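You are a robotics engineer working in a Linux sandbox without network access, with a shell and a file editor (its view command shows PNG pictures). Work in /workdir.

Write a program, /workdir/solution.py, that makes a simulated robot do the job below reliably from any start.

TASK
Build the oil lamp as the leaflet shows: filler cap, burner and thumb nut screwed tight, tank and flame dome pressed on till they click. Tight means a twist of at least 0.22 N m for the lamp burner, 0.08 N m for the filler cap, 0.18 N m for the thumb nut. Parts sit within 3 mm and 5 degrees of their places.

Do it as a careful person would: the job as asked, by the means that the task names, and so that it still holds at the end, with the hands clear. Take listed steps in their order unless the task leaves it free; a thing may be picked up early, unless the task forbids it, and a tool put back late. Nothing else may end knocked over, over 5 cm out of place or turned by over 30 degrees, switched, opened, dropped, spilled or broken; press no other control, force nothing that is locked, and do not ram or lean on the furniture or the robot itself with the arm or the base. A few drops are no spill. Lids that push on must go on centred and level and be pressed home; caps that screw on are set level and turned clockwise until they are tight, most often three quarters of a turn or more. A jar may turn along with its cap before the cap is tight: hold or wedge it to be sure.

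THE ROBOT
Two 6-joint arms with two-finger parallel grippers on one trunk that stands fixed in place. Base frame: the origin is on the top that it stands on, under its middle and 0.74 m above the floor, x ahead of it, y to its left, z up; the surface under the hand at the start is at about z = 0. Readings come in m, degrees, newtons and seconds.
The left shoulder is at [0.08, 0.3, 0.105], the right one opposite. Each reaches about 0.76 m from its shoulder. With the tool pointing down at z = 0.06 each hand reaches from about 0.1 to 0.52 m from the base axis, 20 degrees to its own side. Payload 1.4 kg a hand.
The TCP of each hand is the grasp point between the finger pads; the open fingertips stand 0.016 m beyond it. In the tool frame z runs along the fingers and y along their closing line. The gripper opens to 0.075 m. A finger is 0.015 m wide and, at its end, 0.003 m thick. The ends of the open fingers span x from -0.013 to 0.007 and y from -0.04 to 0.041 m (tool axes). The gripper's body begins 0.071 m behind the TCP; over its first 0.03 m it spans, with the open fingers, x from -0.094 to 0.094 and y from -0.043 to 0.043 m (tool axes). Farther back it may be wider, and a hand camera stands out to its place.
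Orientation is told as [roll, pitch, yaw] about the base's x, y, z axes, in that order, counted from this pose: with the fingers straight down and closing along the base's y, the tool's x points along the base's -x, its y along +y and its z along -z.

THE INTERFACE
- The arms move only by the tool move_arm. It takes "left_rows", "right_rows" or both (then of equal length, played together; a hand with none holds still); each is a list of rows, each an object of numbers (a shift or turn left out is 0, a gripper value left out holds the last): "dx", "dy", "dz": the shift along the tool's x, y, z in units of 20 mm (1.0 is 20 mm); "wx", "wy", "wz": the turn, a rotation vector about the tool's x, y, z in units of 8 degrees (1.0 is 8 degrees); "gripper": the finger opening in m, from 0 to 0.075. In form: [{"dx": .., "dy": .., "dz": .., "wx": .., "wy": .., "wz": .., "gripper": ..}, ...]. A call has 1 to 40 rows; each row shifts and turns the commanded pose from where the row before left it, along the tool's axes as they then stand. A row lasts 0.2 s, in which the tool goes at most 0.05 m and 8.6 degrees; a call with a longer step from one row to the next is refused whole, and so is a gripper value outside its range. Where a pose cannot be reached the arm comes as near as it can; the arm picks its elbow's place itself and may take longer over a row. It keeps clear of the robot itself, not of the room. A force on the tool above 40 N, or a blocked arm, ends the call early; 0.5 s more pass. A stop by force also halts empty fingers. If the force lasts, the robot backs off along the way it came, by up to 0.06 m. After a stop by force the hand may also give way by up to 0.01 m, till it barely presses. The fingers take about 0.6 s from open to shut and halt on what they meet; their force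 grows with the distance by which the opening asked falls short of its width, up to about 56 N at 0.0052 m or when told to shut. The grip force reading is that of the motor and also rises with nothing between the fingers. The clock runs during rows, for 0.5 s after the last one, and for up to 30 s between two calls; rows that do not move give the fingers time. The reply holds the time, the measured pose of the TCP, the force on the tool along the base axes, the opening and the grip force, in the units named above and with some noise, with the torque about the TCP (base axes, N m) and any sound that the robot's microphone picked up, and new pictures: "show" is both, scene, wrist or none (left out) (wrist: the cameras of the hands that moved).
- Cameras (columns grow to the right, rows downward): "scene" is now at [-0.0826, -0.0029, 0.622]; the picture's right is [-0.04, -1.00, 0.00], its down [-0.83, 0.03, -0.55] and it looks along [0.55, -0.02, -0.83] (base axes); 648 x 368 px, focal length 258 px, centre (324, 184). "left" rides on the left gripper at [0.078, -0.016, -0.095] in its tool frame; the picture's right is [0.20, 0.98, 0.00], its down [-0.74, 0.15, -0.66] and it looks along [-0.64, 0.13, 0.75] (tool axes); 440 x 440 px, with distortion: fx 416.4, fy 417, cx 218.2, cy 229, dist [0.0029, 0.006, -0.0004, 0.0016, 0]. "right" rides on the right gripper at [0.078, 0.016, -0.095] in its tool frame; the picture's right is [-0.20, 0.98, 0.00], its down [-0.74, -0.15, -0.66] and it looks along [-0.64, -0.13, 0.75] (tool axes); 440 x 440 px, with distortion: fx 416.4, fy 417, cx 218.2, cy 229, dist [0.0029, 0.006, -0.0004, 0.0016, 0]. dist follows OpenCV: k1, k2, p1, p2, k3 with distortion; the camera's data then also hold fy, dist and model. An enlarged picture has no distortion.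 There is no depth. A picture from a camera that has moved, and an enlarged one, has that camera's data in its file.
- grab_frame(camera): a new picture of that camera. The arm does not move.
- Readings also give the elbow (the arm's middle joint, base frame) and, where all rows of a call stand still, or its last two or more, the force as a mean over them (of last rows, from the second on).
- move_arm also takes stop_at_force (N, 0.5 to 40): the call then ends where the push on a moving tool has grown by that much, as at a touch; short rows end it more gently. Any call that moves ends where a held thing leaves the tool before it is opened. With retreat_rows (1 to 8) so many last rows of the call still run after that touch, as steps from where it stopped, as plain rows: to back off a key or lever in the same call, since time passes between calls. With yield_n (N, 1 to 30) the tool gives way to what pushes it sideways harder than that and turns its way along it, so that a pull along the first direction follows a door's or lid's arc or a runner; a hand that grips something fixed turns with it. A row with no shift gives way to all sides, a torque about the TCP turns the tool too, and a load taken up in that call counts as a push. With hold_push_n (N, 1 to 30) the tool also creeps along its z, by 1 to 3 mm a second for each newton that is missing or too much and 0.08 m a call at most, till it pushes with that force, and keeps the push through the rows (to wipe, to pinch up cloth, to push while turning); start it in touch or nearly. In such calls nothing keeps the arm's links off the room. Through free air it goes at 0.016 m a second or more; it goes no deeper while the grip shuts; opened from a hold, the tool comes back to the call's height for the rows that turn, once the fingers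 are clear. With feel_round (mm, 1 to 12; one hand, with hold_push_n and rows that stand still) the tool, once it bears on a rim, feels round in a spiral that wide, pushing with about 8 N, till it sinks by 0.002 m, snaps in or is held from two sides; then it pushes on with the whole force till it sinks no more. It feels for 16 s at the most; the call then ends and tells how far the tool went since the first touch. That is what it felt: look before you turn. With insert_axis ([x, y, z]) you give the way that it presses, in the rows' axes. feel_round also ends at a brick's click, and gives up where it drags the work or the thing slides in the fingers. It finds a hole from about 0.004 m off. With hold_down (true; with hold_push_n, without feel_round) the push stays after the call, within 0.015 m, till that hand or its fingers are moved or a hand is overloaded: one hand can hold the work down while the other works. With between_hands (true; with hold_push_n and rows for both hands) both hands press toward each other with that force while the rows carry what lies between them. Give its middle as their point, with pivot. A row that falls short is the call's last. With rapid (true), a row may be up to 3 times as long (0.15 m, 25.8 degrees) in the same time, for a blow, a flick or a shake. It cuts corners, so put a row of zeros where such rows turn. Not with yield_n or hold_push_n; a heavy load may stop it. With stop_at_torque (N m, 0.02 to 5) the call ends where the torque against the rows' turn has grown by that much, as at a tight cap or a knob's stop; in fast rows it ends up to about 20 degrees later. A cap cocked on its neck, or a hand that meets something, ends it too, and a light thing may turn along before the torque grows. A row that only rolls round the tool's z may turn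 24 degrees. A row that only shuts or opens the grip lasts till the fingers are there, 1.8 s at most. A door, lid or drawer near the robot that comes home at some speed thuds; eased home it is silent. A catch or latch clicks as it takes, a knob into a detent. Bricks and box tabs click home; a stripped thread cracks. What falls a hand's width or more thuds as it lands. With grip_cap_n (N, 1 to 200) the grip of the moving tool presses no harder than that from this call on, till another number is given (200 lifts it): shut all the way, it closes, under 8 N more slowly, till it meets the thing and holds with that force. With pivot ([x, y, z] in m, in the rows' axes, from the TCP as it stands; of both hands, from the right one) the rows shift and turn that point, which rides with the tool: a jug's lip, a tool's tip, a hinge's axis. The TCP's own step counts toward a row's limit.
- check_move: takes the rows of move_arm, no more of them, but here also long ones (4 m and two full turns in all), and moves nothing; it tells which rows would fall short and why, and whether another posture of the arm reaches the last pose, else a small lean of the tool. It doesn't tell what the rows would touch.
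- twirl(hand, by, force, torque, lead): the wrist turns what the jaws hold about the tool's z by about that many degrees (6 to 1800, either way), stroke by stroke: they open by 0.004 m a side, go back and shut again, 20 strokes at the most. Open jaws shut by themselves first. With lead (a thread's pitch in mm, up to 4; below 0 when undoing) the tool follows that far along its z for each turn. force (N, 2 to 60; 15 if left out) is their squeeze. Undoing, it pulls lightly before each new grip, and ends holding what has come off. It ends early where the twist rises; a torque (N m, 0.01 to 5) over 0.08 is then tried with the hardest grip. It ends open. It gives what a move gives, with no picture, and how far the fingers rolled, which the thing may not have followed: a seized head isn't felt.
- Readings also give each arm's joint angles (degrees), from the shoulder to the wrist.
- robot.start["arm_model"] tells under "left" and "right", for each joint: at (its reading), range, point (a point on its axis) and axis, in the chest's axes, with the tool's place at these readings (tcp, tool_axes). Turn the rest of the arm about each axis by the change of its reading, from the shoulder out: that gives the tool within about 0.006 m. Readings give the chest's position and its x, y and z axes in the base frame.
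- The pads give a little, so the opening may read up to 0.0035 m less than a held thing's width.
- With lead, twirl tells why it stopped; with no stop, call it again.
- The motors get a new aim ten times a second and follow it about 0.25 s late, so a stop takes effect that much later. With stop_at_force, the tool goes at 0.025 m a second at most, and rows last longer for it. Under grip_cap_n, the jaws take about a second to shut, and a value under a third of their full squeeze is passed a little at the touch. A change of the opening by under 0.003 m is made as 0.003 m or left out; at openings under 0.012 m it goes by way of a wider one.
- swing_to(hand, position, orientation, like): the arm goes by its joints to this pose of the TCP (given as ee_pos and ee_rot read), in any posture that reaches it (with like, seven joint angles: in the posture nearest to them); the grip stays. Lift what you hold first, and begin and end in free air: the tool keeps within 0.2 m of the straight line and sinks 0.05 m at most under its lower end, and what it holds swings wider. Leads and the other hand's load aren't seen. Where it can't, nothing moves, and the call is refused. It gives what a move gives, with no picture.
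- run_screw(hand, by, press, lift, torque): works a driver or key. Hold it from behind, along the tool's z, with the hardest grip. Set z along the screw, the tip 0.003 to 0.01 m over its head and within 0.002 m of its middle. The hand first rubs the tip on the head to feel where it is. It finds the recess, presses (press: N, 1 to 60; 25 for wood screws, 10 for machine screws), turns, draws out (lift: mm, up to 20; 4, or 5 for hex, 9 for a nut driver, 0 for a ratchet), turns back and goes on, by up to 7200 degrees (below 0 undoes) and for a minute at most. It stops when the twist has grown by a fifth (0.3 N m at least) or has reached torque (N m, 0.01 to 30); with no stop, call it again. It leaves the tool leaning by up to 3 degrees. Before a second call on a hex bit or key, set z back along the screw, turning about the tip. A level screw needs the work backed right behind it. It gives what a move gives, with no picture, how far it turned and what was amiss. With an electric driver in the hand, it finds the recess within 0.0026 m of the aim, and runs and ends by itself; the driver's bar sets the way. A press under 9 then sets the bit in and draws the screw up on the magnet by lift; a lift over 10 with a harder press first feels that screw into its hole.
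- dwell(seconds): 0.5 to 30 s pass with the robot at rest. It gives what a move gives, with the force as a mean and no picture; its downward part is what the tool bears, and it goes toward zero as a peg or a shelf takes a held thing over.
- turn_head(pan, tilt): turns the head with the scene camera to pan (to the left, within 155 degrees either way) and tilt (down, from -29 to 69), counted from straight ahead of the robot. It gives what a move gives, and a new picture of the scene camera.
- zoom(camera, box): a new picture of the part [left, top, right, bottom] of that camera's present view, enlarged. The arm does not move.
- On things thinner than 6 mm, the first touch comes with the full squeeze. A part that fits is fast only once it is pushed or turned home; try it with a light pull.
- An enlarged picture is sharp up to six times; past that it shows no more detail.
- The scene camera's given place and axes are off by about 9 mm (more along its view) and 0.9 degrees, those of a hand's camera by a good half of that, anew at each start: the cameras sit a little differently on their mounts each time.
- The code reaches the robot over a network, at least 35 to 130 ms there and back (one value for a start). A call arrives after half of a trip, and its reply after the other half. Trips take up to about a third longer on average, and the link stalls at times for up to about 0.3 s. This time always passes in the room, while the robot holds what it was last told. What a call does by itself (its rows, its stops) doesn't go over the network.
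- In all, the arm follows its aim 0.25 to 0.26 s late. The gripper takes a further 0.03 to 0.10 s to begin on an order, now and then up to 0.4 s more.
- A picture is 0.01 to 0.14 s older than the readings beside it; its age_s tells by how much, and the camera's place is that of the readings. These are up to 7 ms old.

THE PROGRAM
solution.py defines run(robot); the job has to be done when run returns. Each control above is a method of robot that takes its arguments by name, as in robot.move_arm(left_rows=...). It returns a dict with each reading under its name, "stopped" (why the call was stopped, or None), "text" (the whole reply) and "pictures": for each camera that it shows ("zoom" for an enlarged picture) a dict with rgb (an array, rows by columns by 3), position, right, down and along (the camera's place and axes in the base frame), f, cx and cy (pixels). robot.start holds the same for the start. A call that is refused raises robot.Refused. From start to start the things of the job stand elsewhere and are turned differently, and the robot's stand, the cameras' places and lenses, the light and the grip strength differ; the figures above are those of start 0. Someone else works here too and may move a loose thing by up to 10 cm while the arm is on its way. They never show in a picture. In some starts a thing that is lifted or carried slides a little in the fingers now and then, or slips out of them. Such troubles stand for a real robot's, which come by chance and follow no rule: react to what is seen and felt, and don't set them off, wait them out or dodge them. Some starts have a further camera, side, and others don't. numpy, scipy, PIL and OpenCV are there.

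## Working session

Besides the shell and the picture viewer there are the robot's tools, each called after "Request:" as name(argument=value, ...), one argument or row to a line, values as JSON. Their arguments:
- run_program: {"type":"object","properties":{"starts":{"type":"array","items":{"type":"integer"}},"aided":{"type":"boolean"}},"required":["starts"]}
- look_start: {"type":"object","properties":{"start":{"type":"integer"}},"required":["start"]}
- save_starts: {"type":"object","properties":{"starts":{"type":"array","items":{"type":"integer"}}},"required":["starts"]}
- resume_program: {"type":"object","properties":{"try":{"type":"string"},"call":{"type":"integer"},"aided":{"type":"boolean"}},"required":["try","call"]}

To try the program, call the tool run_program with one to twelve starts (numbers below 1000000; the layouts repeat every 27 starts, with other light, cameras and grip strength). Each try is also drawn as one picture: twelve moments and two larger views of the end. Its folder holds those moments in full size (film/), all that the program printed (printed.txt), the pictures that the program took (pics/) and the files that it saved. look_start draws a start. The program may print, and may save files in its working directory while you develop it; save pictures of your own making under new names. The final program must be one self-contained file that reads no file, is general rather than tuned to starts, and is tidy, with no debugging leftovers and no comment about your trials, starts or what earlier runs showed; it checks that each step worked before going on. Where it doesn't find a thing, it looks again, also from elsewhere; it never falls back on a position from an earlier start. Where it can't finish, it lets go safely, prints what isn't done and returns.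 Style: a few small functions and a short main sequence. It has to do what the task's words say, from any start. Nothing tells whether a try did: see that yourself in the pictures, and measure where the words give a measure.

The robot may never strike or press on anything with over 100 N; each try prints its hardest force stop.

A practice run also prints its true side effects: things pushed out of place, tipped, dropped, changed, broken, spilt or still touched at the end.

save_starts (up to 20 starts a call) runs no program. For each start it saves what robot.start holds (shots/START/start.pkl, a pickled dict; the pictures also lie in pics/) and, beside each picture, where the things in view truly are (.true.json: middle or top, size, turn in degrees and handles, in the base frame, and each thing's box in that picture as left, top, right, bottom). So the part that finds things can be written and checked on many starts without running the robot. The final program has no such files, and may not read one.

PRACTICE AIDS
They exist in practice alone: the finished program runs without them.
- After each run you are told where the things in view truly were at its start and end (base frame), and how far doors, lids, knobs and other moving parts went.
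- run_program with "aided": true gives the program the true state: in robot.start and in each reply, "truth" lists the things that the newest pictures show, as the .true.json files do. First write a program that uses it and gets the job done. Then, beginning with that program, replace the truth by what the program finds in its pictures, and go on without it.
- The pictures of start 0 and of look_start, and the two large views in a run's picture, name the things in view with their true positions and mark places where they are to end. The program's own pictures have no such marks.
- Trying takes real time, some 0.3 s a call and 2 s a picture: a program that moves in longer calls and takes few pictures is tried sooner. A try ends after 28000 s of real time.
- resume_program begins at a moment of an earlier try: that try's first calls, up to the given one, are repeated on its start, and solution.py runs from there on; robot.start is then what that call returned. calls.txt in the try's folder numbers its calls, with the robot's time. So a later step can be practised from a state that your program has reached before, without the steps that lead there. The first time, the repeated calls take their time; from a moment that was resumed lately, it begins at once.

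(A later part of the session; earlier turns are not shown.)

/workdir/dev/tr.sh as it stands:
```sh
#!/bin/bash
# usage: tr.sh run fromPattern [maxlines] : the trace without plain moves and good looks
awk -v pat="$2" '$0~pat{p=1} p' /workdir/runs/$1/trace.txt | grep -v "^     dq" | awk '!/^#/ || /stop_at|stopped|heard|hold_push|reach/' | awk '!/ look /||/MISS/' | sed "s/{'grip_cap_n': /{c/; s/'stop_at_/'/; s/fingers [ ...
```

Request:
run_program(
  starts=[0,1,2,4],
  aided=true,
)

```text
start 0: the program ran to its end; ended at 1722 s after 884 calls; force stops 0; side effects: none; picture: runs/023_start0/film.png
truly, at the start (base frame, m): lamp stand middle [0.389, -0.005, 0.106], turned -11.0 degrees; cork washer middle [0.405, 0.225, 0.02], turned -90.0 degrees; lamp wick middle [0.405, 0.295, 0.06], turned -90.0 degrees; chimney collar middle [0.193, 0.055, 0.01], turned -116.0 degrees; glass chimney middle [0.216, -0.06, 0.08], turned 164.0 degrees; tin reflector middle [0.374, 0.407, 0.023], turned 147.0 degrees; oil tank middle [0.27, 0.184, 0.033], turned 6.0 degrees; lamp burner middle [0.249, -0.242, 0.022], turned -96.0 degrees; flame dome middle [0.455, -0.312, 0.02], turned -34.0 degrees; filler cap middle [0.434, -0.158, 0.008], turned 110.0 degrees; thumb nut middle [0.094, -0.18, 0.007], turned -178.0 degrees; leaflet middle [0.609, -0.151, 0.133], turned -90.0 degrees
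truly, at the end (base frame, m): lamp stand middle [0.299, -0.041, 0.106], turned -113.0 degrees; cork washer middle [0.276, -0.014, 0.062], turned -132.0 degrees; lamp wick middle [0.277, -0.015, 0.066], turned -179.0 degrees; chimney collar middle [0.276, -0.015, 0.092], turned -170.0 degrees; glass chimney middle [0.369, -0.396, 0.08], turned 116.0 degrees; tin reflector middle [0.361, 0.419, 0.016], turned 136.0 degrees; oil tank middle [0.271, -0.029, 0.043], turned -114.0 degrees; flame dome middle [0.277, -0.014, 0.108], turned 27.0 degrees; filler cap middle [0.252, -0.071, 0.068], turned 141.0 degrees; thumb nut middle [0.094, -0.18, 0.007], turned -178.0 degrees

start 1: the program ran to its end; ended at 1673 s after 843 calls; force stops 0; side effects: none; picture: runs/023_start1/film.png
truly, at the start (base frame, m): lamp stand middle [0.329, 0.144, 0.106], turned -13.0 degrees; cork washer middle [0.405, 0.325, 0.02], turned -90.0 degrees; lamp wick middle [0.405, 0.395, 0.06], turned -90.0 degrees; chimney collar middle [0.145, -0.099, 0.01], turned 32.0 degrees; glass chimney middle [0.427, -0.177, 0.08], turned -145.0 degrees; oil tank middle [0.22, 0.34, 0.033], turned 53.0 degrees; lamp burner middle [0.402, -0.04, 0.022], turned 106.0 degrees; flame dome middle [0.374, -0.284, 0.02], turned 78.0 degrees; filler cap middle [0.317, -0.052, 0.008], turned 79.0 degrees; thumb nut middle [0.234, -0.178, 0.007], turned 35.0 degrees; leaflet middle [0.609, -0.153, 0.133], turned -91.0 degrees
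truly, at the end (base frame, m): lamp stand middle [0.225, 0.032, 0.106], turned -116.0 degrees; cork washer middle [0.204, 0.061, 0.062], turned -152.0 degrees; lamp wick middle [0.206, 0.059, 0.066], turned -147.0 degrees; chimney collar middle [0.205, 0.059, 0.092], turned 23.0 degrees; glass chimney middle [0.206, 0.06, 0.166], turned -94.0 degrees; tin reflector middle [0.274, 0.025, 0.147], turned -116.0 degrees; oil tank middle [0.198, 0.045, 0.043], turned -116.0 degrees; lamp burner middle [0.205, 0.06, 0.086], turned 35.0 degrees; flame dome middle [0.205, 0.06, 0.108], turned 85.0 degrees; filler cap middle [0.177, 0.004, 0.068], turned 150.0 degrees; thumb nut middle [0.287, 0.019, 0.207], turned -12.0 degrees

start 2: the program ran to its end; ended at 563 s after 297 calls; force stops 0; side effects: none; picture: runs/023_start2/film.png
truly, at the start (base frame, m): lamp stand middle [0.365, -0.037, 0.106], turned -52.0 degrees; cork washer middle [0.269, 0.092, 0.02], turned -45.0 degrees; lamp wick middle [0.219, 0.141, 0.06], turned -45.0 degrees; chimney collar middle [0.354, -0.394, 0.01], turned 175.0 degrees; glass chimney middle [0.581, -0.312, 0.08], turned 38.0 degrees; tin reflector middle [0.036, 0.168, 0.022], turned 68.0 degrees; oil tank middle [0.145, -0.07, 0.033], turned -112.0 degrees; lamp burner middle [0.509, -0.165, 0.022], turned 37.0 degrees; flame dome middle [0.254, -0.14, 0.02], turned -83.0 degrees; filler cap middle [0.248, -0.223, 0.008], turned -128.0 degrees; thumb nut middle [0.545, -0.239, 0.007], turned -78.0 degrees; leaflet middle [0.642, 0.047, 0.133], turned -43.0 degrees
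truly, at the end (base frame, m): lamp stand middle [0.19, -0.058, 0.106], turned -127.0 degrees; cork washer middle [0.356, 0.213, 0.002], turned -44.0 degrees; lamp wick middle [0.219, 0.141, 0.06], turned -45.0 degrees; chimney collar middle [0.354, -0.394, 0.01], turned 175.0 degrees; glass chimney middle [0.581, -0.312, 0.08], turned 38.0 degrees; tin reflector middle [0.036, 0.168, 0.022], turned 68.0 degrees; oil tank middle [0.165, -0.04, 0.043], turned -127.0 degrees; lamp burner middle [0.509, -0.165, 0.022], turned 37.0 degrees; flame dome middle [0.364, -0.26, 0.02], turned -13.0 degrees; filler cap middle [0.137, -0.076, 0.068], turned -13.0 degrees; thumb nut middle [0.545, -0.239, 0.007], turned -78.0 degrees

start 4: the program ran to its end; ended at 1873 s after 951 calls; force stops 0; side effects: none; picture: runs/023_start4/film.png
truly, at the start (base frame, m): lamp stand middle [0.396, 0.047, 0.106], turned 74.0 degrees; cork washer middle [0.405, 0.225, 0.02], turned -90.0 degrees; lamp wick middle [0.405, 0.295, 0.06], turned -90.0 degrees; chimney collar middle [0.391, -0.125, 0.01], turned -35.0 degrees; glass chimney middle [0.274, -0.416, 0.08], turned -50.0 degrees; tin reflector middle [0.471, 0.29, 0.016], turned 153.0 degrees; oil tank middle [0.198, 0.207, 0.033], turned 8.0 degrees; lamp burner middle [0.262, -0.198, 0.022], turned 63.0 degrees; flame dome middle [0.435, -0.292, 0.02], turned -20.0 degrees; filler cap middle [0.317, -0.127, 0.008], turned 173.0 degrees; thumb nut middle [0.2, -0.107, 0.007], turned 82.0 degrees; leaflet middle [0.625, -0.097, 0.133], turned -87.0 degrees
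truly, at the end (base frame, m): lamp stand middle [0.257, 0.017, 0.106], turned -126.0 degrees; cork washer middle [0.24, 0.048, 0.062], turned 90.0 degrees; lamp wick middle [0.242, 0.049, 0.066], turned -99.0 degrees; chimney collar middle [0.241, 0.049, 0.092], turned -80.0 degrees; glass chimney middle [0.274, -0.416, 0.08], turned -50.0 degrees; tin reflector middle [0.346, 0.047, 0.033], turned -138.0 degrees; oil tank middle [0.232, 0.036, 0.043], turned -127.0 degrees; lamp burner middle [0.242, 0.049, 0.086], turned 58.0 degrees; flame dome middle [0.242, 0.049, 0.108], turned 59.0 degrees; filler cap middle [0.204, -0.001, 0.068], turned -156.0 degrees; thumb nut middle [0.2, -0.107, 0.007], turned 82.0 degrees
```

```bash
cd /workdir; for s in 0 1 2 4; do echo "--- $s"; grep '^==\|^!!' runs/023_start$s/trace.txt | cut -c1-200; done
```

```text
--- 0
== built tank True t248 real 247 cpu 55
== built cap True t447 real 439 cpu 65
== built washer True t505 real 500 cpu 75
!! burner: the burner is not where it was
== built burner True t784 real 769 cpu 102
== built wick True t846 real 825 cpu 110
== built collar True t933 real 909 cpu 125
== built dome True t1046 real 1043 cpu 137
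!! reflector: the left hand has no proper grip
!! reflector: the left hand has no proper grip
!! reflector: the left hand has no proper grip
!! reflector: the left hand has no proper grip
!! reflector: the left hand has no proper grip
!! reflector: the left hand has no proper grip
!! reflector: the left hand has no proper grip
!! reflector: the left hand has no proper grip
!! reflector: the left hand has no proper grip
!! reflector: the left hand has no proper grip
!! reflector: the left hand has no proper grip
!! reflector: the left hand has no proper grip
== built reflector False t1709 real 1679 cpu 394
!! not done: reflector, nut, chimney
== final tank 0.7/0.4/0.1 cap 0.1/0.7/0.3 washer 1.0/0.2/0.2 burner 0.1/0.6/0.2 wick 1.3/-0.2/0.7 collar 0.6/0.5/0.7 dome 1.0/-0.2/2.0
--- 1
== built tank True t203 real 209 cpu 49
== built cap True t377 real 374 cpu 62
== built washer True t443 real 442 cpu 72
== built burner True t686 real 676 cpu 87
== built wick True t764 real 745 cpu 96
== built collar True t865 real 848 cpu 111
== built dome True t1077 real 1111 cpu 130
== built reflector True t1211 real 1282 cpu 153
== built nut True t1580 real 1703 cpu 170
== built chimney True t1648 real 1775 cpu 180
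!! the lamp is built
== final tank 0.7/0.5/0.2 cap 0.1/0.8/0.2 washer 1.3/0.3/0.4 burner 0.3/0.7/0.6 wick 2.5/-0.2/1.2 collar 1.8/0.3/0.3 dome 0.1/-0.1/0.6 reflector 0.9/0.8/1.7 nut 0.1/0.6/0.8 chimney 2.2/-0.4/0.3
--- 2
== built tank True t299 real 283 cpu 60
== built cap True t463 real 445 cpu 72
!! washer: the right arm was stopped: out of reach
!! washer: the left arm was stopped: out of reach
!! washer: the left arm was stopped: out of reach
!! washer: the left arm was stopped: out of reach
!! washer: the left arm was stopped: out of reach
!! washer: the left arm was stopped: out of reach
!! washer: the left arm was stopped: out of reach
!! washer: the left arm was stopped: out of reach
!! washer: the left arm was stopped: out of reach
!! washer: the left arm was stopped: out of reach
!! washer: the left arm was stopped: out of reach
!! washer: the left arm was stopped: out of reach
== built washer False t531 real 511 cpu 82
!! the left arm was stopped: out of reach
!! not done: washer, burner, wick, collar, dome, reflector, nut, chimney
== final tank 0.6/0.2/0.2 cap 2.1/3.3/0.4
--- 4
== built tank True t241 real 248 cpu 57
== built cap True t405 real 405 cpu 70
== built washer True t471 real 467 cpu 79
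== built burner True t706 real 702 cpu 98
!! wick: the wick is not in its place
!! wick: the right hand has no proper grip
!! wick: the right hand has no proper grip
== built wick True t945 real 906 cpu 147
== built collar True t1038 real 1004 cpu 159
== built dome True t1125 real 1096 cpu 171
!! reflector: the reflector is not in its place
!! reflector: no way to take the reflector
!! reflector: no way to take the reflector
!! reflector: no way to take the reflector
!! reflector: no way to take the reflector
!! reflector: no way to take the reflector
!! reflector: no way to take the reflector
!! reflector: no way to take the reflector
!! reflector: no way to take the reflector
!! reflector: no way to take the reflector
!! reflector: no way to take the reflector
!! reflector: no way to take the reflector
== built reflector False t1839 real 1987 cpu 595
!! not done: reflector, nut, chimney
== final tank 0.8/0.5/0.1 cap 0.2/0.6/0.7 washer 1.3/0.2/0.3 burner 0.5/0.6/0.2 wick 2.2/-0.2/0.8 collar 0.9/0.2/0.1 dome 0.5/-0.1/1.2
```

View /workdir/runs/023_start1/film.png

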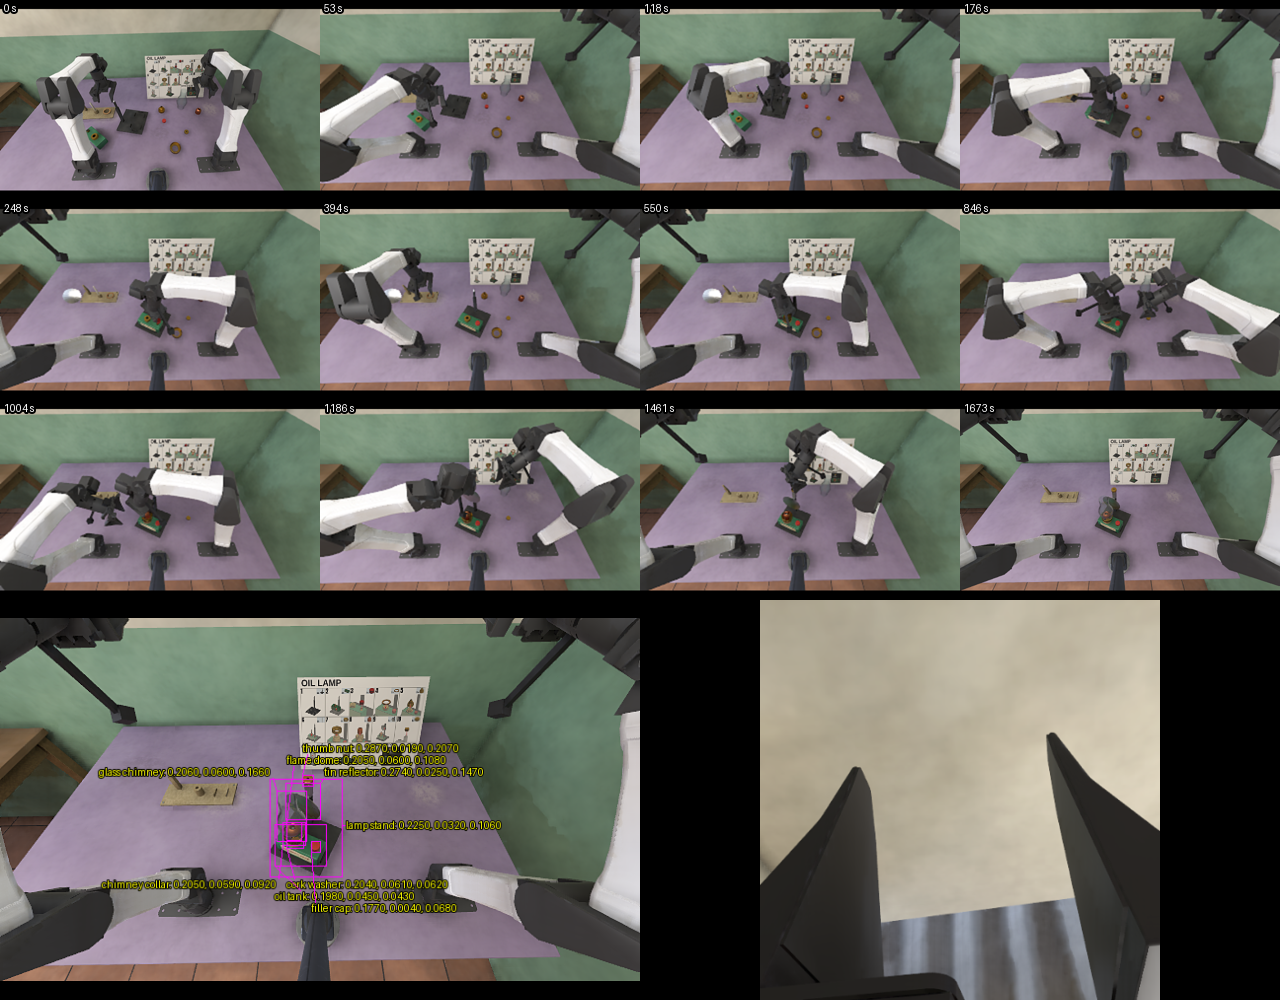

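```bash
cd /workdir; dev/tr.sh 023_start0 "built dome" 50 220; echo; grep -n "grip_cap" runs/023_start0/trace.txt | tail -32 | cut -c1-170 | head -14
```

```text
== built dome True t1046 real 1043 cpu 137
 #540 bearings left camera False rack 0.39/4.1, reflector 0.42/0.9
 find reflector True 12.4s
 #540 review gone [] reflector [-6,3,-1] L44
> mount reflector (real 1063s)
> take reflector left w1 f6 t-30 a10 (real 1063s)
#547 t1084 L n4 {'force': 15} F [ 1.4 -0.3 0.3] M [-0.03, 0.0, 0.02] g23.7/0 
!! reflector: the left hand has no proper grip
> recover (real 1077s)
#552 t1090 L n7 {'force': 15} F [-1.4 1. -0.5] M [0.01, -0.03, -0.02] g19.3/0 
 #566 bearings scene True stand 0.60/0.1, tank 0.63/0.1, rack 0.58/0.1, cap 0.70/0.0, washer 0.57/0.1, wick 0.64/0.0, collar 0.49/0.1, dome 0.56/0.0, nut 0.64/0.1, chimney 0.57/0.0
 survey leaflet [611,-157,123]; stand [-2,-1,-1]; rack [402,300,49]; nut [-4,-2,0]; chimney [-1,-2,0]; reflector [-6,-2,1] L44
 #568 bearings left camera False rack 0.46/1.2, reflector 0.52/3.5
 find reflector True 12.9s
 #568 review gone [] reflector [-4,1,0] L45
> mount reflector (real 1112s)
> take reflector left w1 f6 t-30 a0 (real 1113s)
#575 t1136 L n4 {'force': 15} F [-0.9 0. 0.3] M [-0.04, 0.02, 0.06] g23.2/0 
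!! reflector: the left hand has no proper grip
> recover (real 1130s)
#580 t1143 L n6 {'force': 15} F [ 0.1 0.6 -0.9] M [0.02, 0.0, -0.04] g19.1/0 
 #593 bearings scene True stand 0.59/0.1, tank 0.64/0.1, rack 0.58/0.2, cap 0.69/0.0, washer 0.59/0.1, wick 0.67/0.0, collar 0.49/0.1, dome 0.58/0.0, nut 0.64/0.1, chimney 0.57/0.0, reflector 0.44/0.4
 survey leaflet [611,-157,123]; stand [-2,-1,-1]; rack [402,300,49]; nut [-4,-2,0]; chimney [-1,-2,0]; reflector [-6,-2,1] L44
 #595 bearings left camera True rack 0.64/0.3, reflector 0.55/0.1
 find reflector True 13.7s
 #595 review gone [] reflector [-4,0,-1] L45
> mount reflector (real 1167s)
> take reflector left w1 f6 t-30 a10 (real 1167s)
#602 t1188 L n4 {'force': 15} F [-0.4 -0. 0.5] M [-0.02, -0.02, -0.02] g22.9/0 
!! reflector: the left hand has no proper grip
> recover (real 1183s)
#607 t1195 L n7 {'force': 15} F [-1.6 1. -0.2] M [0.04, -0.04, -0.02] g19.3/0 
 #621 bearings scene True stand 0.61/0.1, tank 0.63/0.1, rack 0.61/0.1, cap 0.69/0.0, washer 0.59/0.1, wick 0.66/0.0, collar 0.50/0.1, dome 0.58/0.0, nut 0.64/0.1, chimney 0.58/0.0
 find reflector True 2.9s
 survey leaflet [611,-157,123]; stand [-2,-1,-1]; rack [402,300,49]; nut [-4,-2,0]; chimney [-1,-2,0]; reflector [-3,1,-2] L51
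 #623 bearings left camera False rack 0.57/2.4, reflector 0.49/2.4
 find reflector True 12.0s
 #623 review gone [] reflector [-4,-1,-1] L51
> mount reflector (real 1223s)
> take reflector left w1 f8 t0 a-10 (real 1224s)
#630 t1244 L n4 {'force': 15} F [-0.1 -0.4 0.7] M [0.04, 0.01, 0.05] g23.4/0 
!! reflector: the left hand has no proper grip
> recover (real 1240s)
#635 t1250 L n6 {'force': 15} F [ 0.2 0.1 -0.8] M [0.08, -0.03, -0.03] g19.3/0 
 #648 bearings scene True stand 0.61/0.1, tank 0.63/0.1, rack 0.63/0.1, cap 0.69/0.0, washer 0.58/0.1, wick 0.68/0.0, collar 0.50/0.1, dome 0.58/0.0, nut 0.63/0.1, chimney 0.58/0.0
 survey leaflet [611,-157,123]; stand [-2,-1,-1]; rack [402,300,49]; nut [-4,-2,0]; chimney [-1,-2,0]; reflector [-5,-1,1] L51
 #650 bearings left camera False rack 0.48/1.0, reflector 0.49/2.7
 find reflector True 12.9s
 #650 review gone [] reflector [-3,1,-1] L51
> mount reflector (real 1275s)

764:#651 t1286  L n1 {'grip_cap_n': 200} p [348.8 349.6 117.6] F [1.5 0.  0.5] M [-0.07, 0.0, -0.05] g23.2/0 
774:#661 t1301  L n1 {'grip_cap_n': 200} p [362.1 395.3  71.5] F [ 1.2 -0.3  2.4] M [0.17, -0.08, 0.03] g4.2/56 
778:#663 t1303  L n1 {'grip_cap_n': 200} p [363.7 395.6  74. ] F [-0.9  0.  -0.7] M [0.02, -0.03, -0.02] g19.2/0 
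781:#666 t1307  R n1 {'grip_cap_n': 200} p [ 343.4 -292.5  530.6] F [ 0.6 -0.8  1.6] M [0.06, 0.01, -0.01] g74.7/0 
793:#681 t1344  L n1 {'grip_cap_n': 200} p [330.2 315.   70.2] F [-0.2  0.4 -0.2] M [-0.05, 0.0, -0.06] g23.1/0 
804:#692 t1361  L n1 {'grip_cap_n': 200} p [340.8 408.3  66.5] F [ 0.5  0.2 -0.3] M [-0.01, -0.04, 0.01] g4.6/56 
808:#694 t1363  L n1 {'grip_cap_n': 200} p [341.5 408.5  67.5] F [-0.5  0.2 -1. ] M [-0.03, 0.01, 0.01] g19.6/0 
811:#697 t1367  R n1 {'grip_cap_n': 200} p [ 344.3 -291.7  531.4] F [ 0.4 -0.7  1.8] M [0.02, 0.08, 0.0] g74.7/0 
822:#711 t1399  L n1 {'grip_cap_n': 200} p [278.5 259.4 177.5] F [ 0.7 -0.2  0.5] M [-0.01, 0.02, -0.03] g23.6/0 
831:#720 t1413  L n1 {'grip_cap_n': 200} p [341.7 406.   65.5] F [-1.2 -0.2  0.2] M [0.01, -0.06, -0.05] g4.5/56 
835:#722 t1415  L n1 {'grip_cap_n': 200} p [342.6 406.1  66.1] F [-0.6 -0.  -0.7] M [-0.04, -0.01, 0.03] g19.5/0 
838:#725 t1419  R n1 {'grip_cap_n': 200} p [ 345.3 -290.9  532.9] F [-0.3  0.9  0.3] M [0.04, 0.07, -0.01] g74.7/0 
850:#740 t1457  L n1 {'grip_cap_n': 200} p [364.3 333.9 103.3] F [-1.5 -0.  -0.4] M [-0.05, 0.04, -0.04] g23.6/0 
859:#749 t1472  L n1 {'grip_cap_n': 200} p [340.7 405.1  66. ] F [ 0.5 -0.1 -0. ] M [-0.01, -0.01, 0.0] g4.3/56 
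```

```bash
cd /workdir; awk '/built cap/{p=1} p' runs/023_start2/trace.txt | head -60 | cut -c1-420 | grep -v " look \|grip_cap" | head -45
```

```text
== built cap True t463 real 445 cpu 72
#236 t469  R n25  p [ 355.9 -197.8  442.8] F [-0.1 -0.5  0.2] M [-0.03, 0.05, 0.01] g36.4/0 
#237 t471  R n8  p [ 341.6 -311.1  504.9] F [0.  0.3 0.9] M [-0.02, 0.06, -0.02] g36.4/0 
#238 t475  L n15  p [213.6 110.3 220.1] F [ 0.1 -0.5  0.9] M [-0.02, -0.01, -0.04] g69.8/0 
#239 t477  L n8  p [143.8 126.1 146.4] F [ 1.  -0.8  0.7] M [-0.05, 0.01, -0.05] g69.8/0 
  #240 bearings left camera True stand 0.50/0.1, tank 0.80/0.1, rack 0.47/0.3, washer 0.73/0.0, burner 0.46/0.2, wick 0.78/0.0
> mount washer (real 455s)
> take washer left w50 f18 t0 a0 (real 459s)
#242 t486  L n12  p [270.2  66.7 157.6] F [-1.   1.3 -1.4] M [0.0, 0.0, 0.07] g69.8/0 
#243 t489  L n8  p [267.9  81.1  99.3] F [0.  0.1 0.6] M [-0.03, -0.03, 0.0] g69.8/0 
#245 t491  L n6  p [265.1  79.8  67.7] F [0.1 0.2 0.8] M [0.0, 0.02, -0.05] g69.8/0 
#247 t492  L n3  p [264.3  80.5  58.1] F [0.  0.2 0.8] M [-0.01, 0.0, 0.01] g69.8/0 
#248 t494  L n4 {'stop_at_force': 15} p [265.2  81.8  41.2] F [ 0.4 -0.1  0.8] M [0.01, 0.03, 0.0] g69.8/0 
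#249 t495  L n3  p [266.3  80.1  37.8] F [0.1 0.1 1. ] M [0.0, 0.1, -0.02] g69.8/0 
#250 t496  L n3  p [266.1  80.1  37.9] F [ 0.9 -0.6  0.4] M [0.01, 0.03, -0.06] g69.8/0 
#252 t500  L n5  p [263.2  84.6  54.3] F [ 0.3  0.1 -0.9] M [-0.01, 0.03, 0.0] g47.9/13 
#254 t504  L n15  p [159.7 -12.9 153.6] F [-0.2  0.5 -1.2] M [0.01, -0.01, 0.01] g47.9/12 
#255 t506  L n8  p [165.6 -36.6 122.2] F [-0.5  2.  -0.9] M [-0.02, 0.04, 0.01] g47.9/13 
#257 t514  R n37  p [ 82.  -66.7 420.9] F [2.1 0.7 0.4] M [0.03, 0.01, 0.03] g36.4/0 right hand out of reach, approached as far as the arm can: row 23 (row 23: the arm would meet the other arm; short by 0.011 m and 2.0 degrees)
!! washer: the right arm was stopped: out of reach
> recover (real 493s)
#258 t515  L n1  p [165.5 -37.  122.4] F [0.3 1.3 0. ] M [-0.03, 0.01, 0.02] g47.9/12 
#259 t516  L n8 {'stop_at_force': 15} p [165.5 -37.  122.4] F [ 1.1  2.1 -1.1] M [-0.01, 0.0, 0.05] g47.9/12 left hand out of reach, approached as far as the arm can: row 1 (row 1: the arm would meet the other arm; short by 0.01 m and 0.0 degrees)
!! washer: the left arm was stopped: out of reach
> recover (real 495s)
#260 t516  L n1  p [165.5 -37.1 122.4] F [-0.2  1.  -0.5] M [-0.02, -0.01, 0.02] g47.9/13 
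#261 t517  L n8 {'stop_at_force': 15} p [165.5 -37.1 122.4] F [0.1 1.6 0. ] M [0.02, 0.02, -0.01] g47.9/13 left hand out of reach, approached as far as the arm can: row 1 (row 1: the arm would meet the other arm; short by 0.01 m and 0.0 degrees)
!! washer: the left arm was stopped: out of reach
> recover (real 496s)
#262 t518  L n1  p [165.5 -37.1 122.4] F [ 0.1  1.1 -0.8] M [-0.05, 0.03, 0.01] g47.9/13 
#263 t519  L n8 {'stop_at_force': 15} p [165.5 -37.1 122.4] F [-0.2  0.8 -0.1] M [-0.06, 0.01, 0.02] g47.9/13 left hand out of reach, approached as far as the arm can: row 1 (row 1: the arm would meet the other arm; short by 0.01 m and 0.0 degrees)
!! washer: the left arm was stopped: out of reach
> recover (real 498s)
#264 t520  L n1  p [165.5 -37.1 122.4] F [-0.2  1.2 -0.5] M [0.01, 0.02, 0.04] g47.9/12 
#265 t520  L n8 {'stop_at_force': 15} p [165.5 -37.1 122.4] F [-1.1  1.5  0.4] M [-0.01, 0.04, 0.05] g47.9/12 left hand out of reach, approached as far as the arm can: row 1 (row 1: the arm would meet the other arm; short by 0.01 m and 0.0 degrees)
!! washer: the left arm was stopped: out of reach
> recover (real 500s)
#266 t521  L n1  p [165.5 -37.2 122.3] F [-0.2  0.9 -0.3] M [-0.07, 0.0, 0.03] g47.9/13 
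#267 t522  L n8 {'stop_at_force': 15} p [165.5 -37.2 122.3] F [-0.7  1.2  0.2] M [-0.04, 0.02, 0.04] g47.9/12 left hand out of reach, approached as far as the arm can: row 1 (row 1: the arm would meet the other arm; short by 0.01 m and 0.0 degrees)
!! washer: the left arm was stopped: out of reach
> recover (real 501s)
#268 t522  L n1  p [165.5 -37.2 122.3] F [-0.2  0.9 -0.3] M [-0.04, 0.06, 0.03] g47.9/13 
#269 t523  L n8 {'stop_at_force': 15} p [165.5 -37.2 122.3] F [0.1 1.1 0.9] M [0.01, 0.02, 0.04] g47.9/13 left hand out of reach, approached as far as the arm can: row 1 (row 1: the arm would meet the other arm; short by 0.011 m and 0.0 degrees)
!! washer: the left arm was stopped: out of reach
> recover (real 503s)
```

```bash
cd /workdir; dev/tr.sh 023_start4 "built burner" 44 200; echo ......; dev/tr.sh 023_start4 "built dome" 34 200
```

```text
== built burner True t706 real 702 cpu 98
 #381 bearings left camera True rack 0.63/0.2, wick 0.77/0.0, reflector 0.48/0.1
> mount wick (real 711s)
> take wick left w9 f20 t35 a0 (real 712s)
#388 t732 L n4 {'force': 15} F [-0.1 0.5 1. ] M [0.0, 0.01, -0.03] g30.9/0 
 #402 look L: wick 0.90/0.4, stand 0.77/0.5, collar 0.56/1.2, dome 0.77/0.5 MISS burner
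 < watch rel [ 1.7 -1.3 117.4] lean 0.5 yaw 125.3
#404 t758 L n4 {'force': 12} F [ 0.7 -1.3 1.2] M [0.03, 0.04, 0.0] g7.8/23 
 #405 look L: wick 0.92/0.2, stand 0.77/1.3, collar 0.57/1.2, dome 0.72/0.4 MISS burner
 < watch rel [ 0.5 -1.7 106.7] lean 0.3 yaw 125.5
 #408 look L: wick 0.92/0.1, stand 0.76/0.5, collar 0.57/0.2, dome 0.73/0.3 MISS burner
 < watch rel [ -0.1 -0.4 105.3] lean 0.4 yaw 125.7
#410 t762 L n3 {'force': 12} F [ 0.8 -1.1 0.8] M [0.03, 0.03, 0.0] g7.8/22 
 #411 look L: wick 0.91/0.1, stand 0.78/0.2, collar 0.60/0.4, dome 0.72/0.2 MISS burner
 < watch rel [-0.6 0.6 97.6] lean 0.3 yaw 125.6
#413 t768 L n27 {'force': 8} F [-1.1 0.5 5.3] M [0.04, 0.06, 0.03] g7.8/23 
 < push 99.6 8 rel [ 0.8 2.6 -0.7] lean 0.7 yaw 125.2
> let_go left burner (real 756s)
!! wick: the wick is not in its place
> recover (real 762s)
#421 t777 L n6 {'force': 15} F [-0. -0.4 -1.3] M [-0.01, -0.04, 0.05] g35.7/0 
#424 t781 R n6 {'force': 15} F [-0.9 0.6 -1.2] M [-0.04, -0.02, 0.0] g71.1/0 
 #437 bearings scene True stand 0.63/0.0, tank 0.75/0.2, rack 0.69/0.1, cap 0.76/0.0, washer 0.63/0.1, burner 0.41/0.0, wick 0.67/0.4, collar 0.56/0.1, dome 0.68/0.2, nut 0.61/0.1, chimney 0.60/0.1, r
 survey leaflet [604,-115,138]; stand [6,-8,-1]; rack [419,289,49]; wick [6,-8,1]; collar [2,-12,0]; dome [-1,-15,-1]; nut [1,-5,0]; chimney [-6,-12,0]; reflector [13,-12,-1] L52
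 #440 bearings left camera True stand 0.58/0.2, tank 0.80/0.1, cap 0.61/0.0, washer 0.52/0.1, burner 0.55/0.0, wick 0.49/0.1, collar 0.53/0.2, dome 0.85/0.2, nut 0.61/0.1
> mount wick (real 791s)
> take wick right w9 f7 t30 a0 (real 793s)
#451 t831 R n4 {'force': 15} F [0.4 0.3 0.9] M [-0.02, 0.02, 0.04] g31.3/0 
!! wick: the right hand has no proper grip
> recover (real 810s)
#459 t841 R n7 {'force': 15} F [-0.1 0.5 -1. ] M [-0.01, -0.03, -0.02] g29.9/0 
 #471 bearings scene True stand 0.64/0.0, tank 0.81/0.1, rack 0.69/0.1, cap 0.76/0.0, washer 0.67/0.1, burner 0.41/0.0, wick 0.67/0.2, collar 0.58/0.1, dome 0.68/0.1, nut 0.62/0.1, chimney 0.60/0.0, r
 survey leaflet [604,-115,138]; stand [6,-8,0]; rack [419,289,49]; wick [6,-8,0]; collar [2,-12,0]; dome [-1,-15,-1]; nut [1,-5,0]; chimney [-6,-12,0]; reflector [13,-12,-1] L52
 #474 bearings left camera True stand 0.47/0.2, tank 0.76/0.1, cap 0.54/0.1, washer 0.54/0.0, burner 0.48/0.0, wick 0.61/0.1, collar 0.61/0.1, dome 0.69/0.2, chimney 0.55/0.1
> mount wick (real 839s)
> take wick right w9 f2 t30 a0 (real 841s)
#484 t889 R n4 {'force': 15} F [-0.3 -0.1 0.9] M [-0.01, 0.01, -0.02] g29.9/0 
!! wick: the right hand has no proper grip
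> recover (real 858s)
#491 t898 R n6 {'force': 15} F [ 0.2 -0.1 -1.1] M [0.04, 0.0, 0.04] g23.1/0 
 #503 bearings scene True stand 0.64/0.0, tank 0.81/0.2, rack 0.69/0.1, cap 0.76/0.0, washer 0.68/0.1, burner 0.42/0.0, wick 0.65/0.2, collar 0.59/0.1, dome 0.68/0.1, nut 0.62/0.1, chimney 0.61/0.0, r
 survey leaflet [604,-115,138]; stand [6,-8,0]; rack [419,289,49]; wick [6,-7,1]; collar [2,-12,0]; dome [-1,-15,-1]; nut [1,-5,1]; chimney [-6,-12,0]; reflector [13,-13,-1] L52
 #506 bearings left camera True stand 0.57/0.2, tank 0.82/0.1, cap 0.57/0.0, washer 0.52/0.0, burner 0.54/0.0, wick 0.51/0.0, collar 0.52/0.1, nut 0.64/0.1
> mount wick (real 886s)
......
== built dome True t1125 real 1096 cpu 171
 #643 bearings left camera False rack 0.46/1.4, reflector 0.48/0.3
 find reflector True 13.4s
 #643 review gone [] reflector [12,-12,1] L52
> mount reflector (real 1119s)
> take reflector left w16 f0 t55 a0 (real 1120s)
#651 t1169 L n4 {'force': 15} F [-0.5 0. 0.9] M [0.03, 0.03, -0.02] g37.1/0 
 #664 look L: reflector 0.54/0.1 MISS stand
 < watch rel [ 0.9 3.9 80.9] lean 3.7 yaw -0.3
#666 t1193 L n4 {'force': 12} F [ 0.8 -1.6 0.7] M [0.03, 0.0, -0.04] g15.0/60 
 #667 look L: reflector 0.54/1.4 MISS stand
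 #668 look R: stand 0.53/0.4, rack 0.48/0.5, collar 0.83/0.2, dome 0.72/0.2 MISS reflector
 < watch rel [ 3.6 -0.9 69.5] lean 30.9 yaw -1.0
 #670 look L: reflector 0.54/0.2 MISS stand
 #671 look R: stand 0.53/0.1, rack 0.47/0.2, collar 0.81/0.1, dome 0.71/0.2 MISS reflector
 < watch rel [-0.2 0. 71. ] lean 0.1 yaw -0.3
#672 t1198 L n3 {'force': 12} F [ 1.1 -0.2 0.9] M [0.03, 0.01, -0.01] g15.0/61 
 #673 look L: reflector 0.54/0.1 MISS stand
 #674 look R: stand 0.53/0.2, rack 0.48/0.3, collar 0.81/0.1, dome 0.73/0.1 MISS reflector
 < watch rel [ 1.4 0.6 63.5] lean 0.1 yaw -0.1
 #680 look L: reflector 0.53/0.1 MISS stand
 #681 look R: stand 0.55/0.1, rack 0.48/0.1, collar 0.81/0.1, dome 0.72/0.1 MISS reflector
 < watch rel [-0.3 -0. 63.8] lean 0.2 yaw 0.2
#682 t1208 L n19 {'force': 8} F [-2. 1.2 -1.4] M [-0.01, -0.03, -0.04] g15.0/60 stopped in row 6: 
 < push 65.8 8 rel [ 1.2 2.1 58.4] lean 1.4 yaw -0.1
#683 t1213 L n2 {'hold_push_n': 10, 'feel_round': 3, 'insert_axis': [0.706, 0.588, 0.396]} F [-2.1 3.1 6.3] M [0.05, -0.03, -0.08] g15.0/60 the left tool went since the first touch: [-0.0016, -0.0012,
#685 t1215 L n4 {'force': 12} F [-0.7 1. -1.7] M [-0.03, -0.06, -0.01] g15.0/60 
 #686 look L: reflector 0.52/0.1 MISS stand
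 #687 look R: stand 0.54/0.5, rack 0.44/0.6, collar 0.83/0.1, dome 0.75/0.1 MISS reflector
 < watch rel [-1.3 -1. 58.5] lean 1.1 yaw 0.0
 #690 look L: reflector 0.53/0.1 MISS stand
 #691 look R: stand 0.53/0.1, rack 0.47/0.2, collar 0.80/0.1, dome 0.76/0.1 MISS reflector
 < watch rel [-0. -0.3 62.9] lean 1.3 yaw -0.3
#692 t1221 L n19 {'force': 8} F [-1.9 1.5 -1.7] M [-0.03, -0.05, 0.03] g15.0/60 stopped in row 6: 
```

```bash
cd /workdir; cat src/a_geometry.py | sed -n 1,200p
```

```text
"""Builds the oil lamp as the leaflet shows.

Every thing on the table has a mesh whose edges are fitted to the pictures.  One Kalman filter
holds the places of the things together with the errors of the arms and the cameras, so each
picture improves both.  Lengths are in m (shapes in mm) and angles in degrees.
"""
import collections
import itertools
import re

import cv2
import numpy as np
from scipy.spatial import ConvexHull
from scipy.spatial.distance import cdist
from scipy.spatial.transform import Rotation

cv2.setNumThreads(1)
MM = 1e-3
UP = np.array([0.0, 0.0, 1.0])


class Trouble(Exception):
    """A step did not work out."""


# ---------------------------------------------------------------- poses

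def turn(axis, degrees):
    """Pose that turns about the x, y or z axis (0, 1, 2)."""
    c, s = np.cos(np.radians(degrees)), np.sin(np.radians(degrees))
    i, j = (axis + 1) % 3, (axis + 2) % 3
    T = np.eye(4)
    T[i, i], T[i, j], T[j, i], T[j, j] = c, -s, s, c
    return T


def shift(x=0.0, y=0.0, z=0.0):
    T = np.eye(4)
    T[:3, 3] = x, y, z
    return T


def inverse(T):
    out = np.eye(4)
    out[:3, :3] = T[:3, :3].T
    out[:3, 3] = -T[:3, :3].T @ T[:3, 3]
    return out


def carry(T, points):
    return np.asarray(points, float) @ T[:3, :3].T + T[:3, 3]


def nudged(T, step):
    """T turned about its own origin by step[:3] (radians) and shifted by step[3:]."""
    out = T.copy()
    out[:3, :3] = cv2.Rodrigues(np.array(step[:3], float))[0] @ T[:3, :3]
    out[:3, 3] += step[3:]
    return out


def between(A, B):
    """The step that nudges A into B."""
    return np.r_[Rotation.from_matrix(B[:3, :3] @ A[:3, :3].T).as_rotvec(), B[:3, 3] - A[:3, 3]]


def straight(A, B, step=0.01, angle=4.0):
    """Poses on the straight way from A (left out) to B."""
    d = between(A, B)
    n = int(np.ceil(max(length(d[3:]) / step, np.degrees(length(d[:3])) / angle, 1e-6)))
    return [nudged(A, d * (i + 1) / n) for i in range(n)]


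def length(v):
    return np.sqrt(np.sum(np.square(v), axis=-1))


def unit(v):
    return v / np.maximum(length(v), 1e-12)[..., None]


def heading(v):
    return np.degrees(np.arctan2(v[1], v[0]))


def lean(T):
    """Angle between a pose's z axis and the vertical."""
    return np.degrees(np.arccos(np.clip(T[2, 2], -1, 1)))


def wrapped(degrees):
    return (degrees + 180) % 360 - 180


def spun_like(T, other):
    """T turned about its own z axis till it is most like the other pose."""
    M = T[:3, :3].T @ other[:3, :3]
    return T @ turn(2, heading([M[0, 0] + M[1, 1], M[1, 0] - M[0, 1]]))


# ---------------------------------------------------------------- the arms' geometry

SIDE = {"left": -1, "right": 1}
DOWN = np.diag([-1.0, 1.0, -1.0, 1.0])
LOWEST = np.array([-148.0, -88, 18, -88, 2, -118])
HIGHEST = np.array([173.0, 118, 175, 88, 178, 118])
UPPER_ARM, FOREARM, WRIST, HAND = 0.264, (0.245, 0.06), 0.074, (0.044, 0.0, 0.1663)
LINK_MASSES = np.array([1.24, 0.85, 0.46, 0.35, 0.51])


def base_of(hand):
    return np.array([0.06, -0.3 * SIDE[hand], 0.105])


def chain(hand, q):
    """Pose of the TCP, and a point and the direction of each joint's axis."""
    s = SIDE[hand]
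    foot = shift(*base_of(hand)) @ turn(2, s * q[0])
    shoulder = foot @ shift(0.02) @ turn(1, q[1])
    elbow = shoulder @ shift(z=UPPER_ARM) @ turn(1, q[2] - 90)
    pitch = elbow @ shift(FOREARM[0], 0, FOREARM[1]) @ turn(1, q[3] - 90)
    roll = pitch @ shift(z=-WRIST) @ turn(0, -s * (q[4] - 90)) @ turn(2, -s * q[5]) @ DOWN
    points = np.array([T[:3, 3] for T in (foot, shoulder, elbow, pitch, roll, roll)])
    across = foot[:3, 1]
    axes = np.array([s * UP, across, across, across, -s * pitch[:3, 0], s * roll[:3, 2]])
    return roll @ shift(*HAND), points, axes


def tool_pose(hand, q):
    return chain(hand, q)[0]


def joints_for(hand, T):
    """Joint angles that give this pose of the TCP; NaN where it is out of reach."""
    s = SIDE[hand]
    wrist = T[:3, 3] - T[:3, :3] @ HAND - base_of(hand)
    azimuth = heading(wrist)
    M = turn(2, -azimuth) @ T @ DOWN
    pitch = np.arctan2(M[0, 2], M[2, 2])
    out = np.hypot(*wrist[:2]) - 0.02 + WRIST * np.sin(pitch)
    up = wrist[2] + WRIST * np.cos(pitch)
    fore = np.hypot(*FOREARM)
    cosine = (out ** 2 + up ** 2 - UPPER_ARM ** 2 - fore ** 2) / (2 * UPPER_ARM * fore)
    if abs(cosine) > 1:
        return np.full(6, np.nan)
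    bend = np.arccos(cosine)
    shoulder = np.arctan2(out, up) - np.arctan2(fore * np.sin(bend), UPPER_ARM + fore * cosine)
    elbow = bend + np.arctan2(FOREARM[1], FOREARM[0])
    return np.degrees([s * np.radians(azimuth), shoulder, elbow, pitch + np.pi - shoulder - elbow,
                       np.pi / 2 + s * np.arcsin(np.clip(M[1, 2], -1, 1)), -s * np.arctan2(M[1, 0], M[1, 1])])


def joint_room(q):
    """Degrees to the nearest end stop of a joint."""
    return np.nan_to_num(np.minimum(q - LOWEST, HIGHEST - q).min(), nan=-99.0)


def weight_torques(hand, q):
    """What the arm's own weight lays on each joint, in N m."""
    T, points, axes = chain(hand, q)
    middles = np.vstack([(points[1:4] + points[2:5]) / 2, points[4], points[4] + 0.084 * T[:3, 2]])
    borne = LINK_MASSES * (np.arange(1, 6) >= np.arange(6)[:, None])
    levers = borne @ middles - borne.sum(1)[:, None] * points
    return np.sum(axes * np.cross(levers, -9.81 * UP), axis=1)


def pose_of(position, rpy):
    return shift(*position) @ turn(2, rpy[2]) @ turn(1, rpy[1]) @ turn(0, rpy[0]) @ DOWN


def camera_pose(picture):
    u, _, v = np.linalg.svd(np.array([picture["right"], picture["down"], picture["along"]]).T)
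    T = shift(*picture["position"])
    T[:3, :3] = u @ v
    return T


# ---------------------------------------------------------------- meshes

def skin(grid):
    """Solid from a grid of points that closes on itself both ways."""
    here = np.arange(grid.size // 3).reshape(grid.shape[:2])
    beside, above = np.roll(here, -1, 0), np.roll(here, -1, 1)
    across = np.roll(beside, -1, 1)
    return grid.reshape(-1, 3), np.stack([here, beside, across, here, across, above], axis=-1).reshape(-1, 3)


def lathe(profile, at=(0, 0, 0), sides=36):
    """Solid of revolution from a closed, counter-clockwise loop of (radius, height)."""
    r, z = np.array(profile, float).T
    a = (np.arange(sides)[:, None] + 0.5) * 2 * np.pi / sides
    r = np.maximum(r, 0.01) * (np.sqrt(2) if sides == 4 else 1)
    return skin(np.stack([r * np.cos(a), r * np.sin(a), z + 0 * a], axis=-1) + at)


def loft(sections):
    """Solid through rectangles (z, x from, x to, y from, y to), listed by rising z."""
    rings = np.array([[(x1, y1, z), (x0, y1, z), (x0, y0, z), (x1, y0, z)] for z, x0, x1, y0, y1 in sections], float)
    first, last = (0.999 * ring.mean(0) + 0.001 * ring for ring in rings[[0, -1]])
    return skin(np.array([first, *rings, last]).swapaxes(0, 1))
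```

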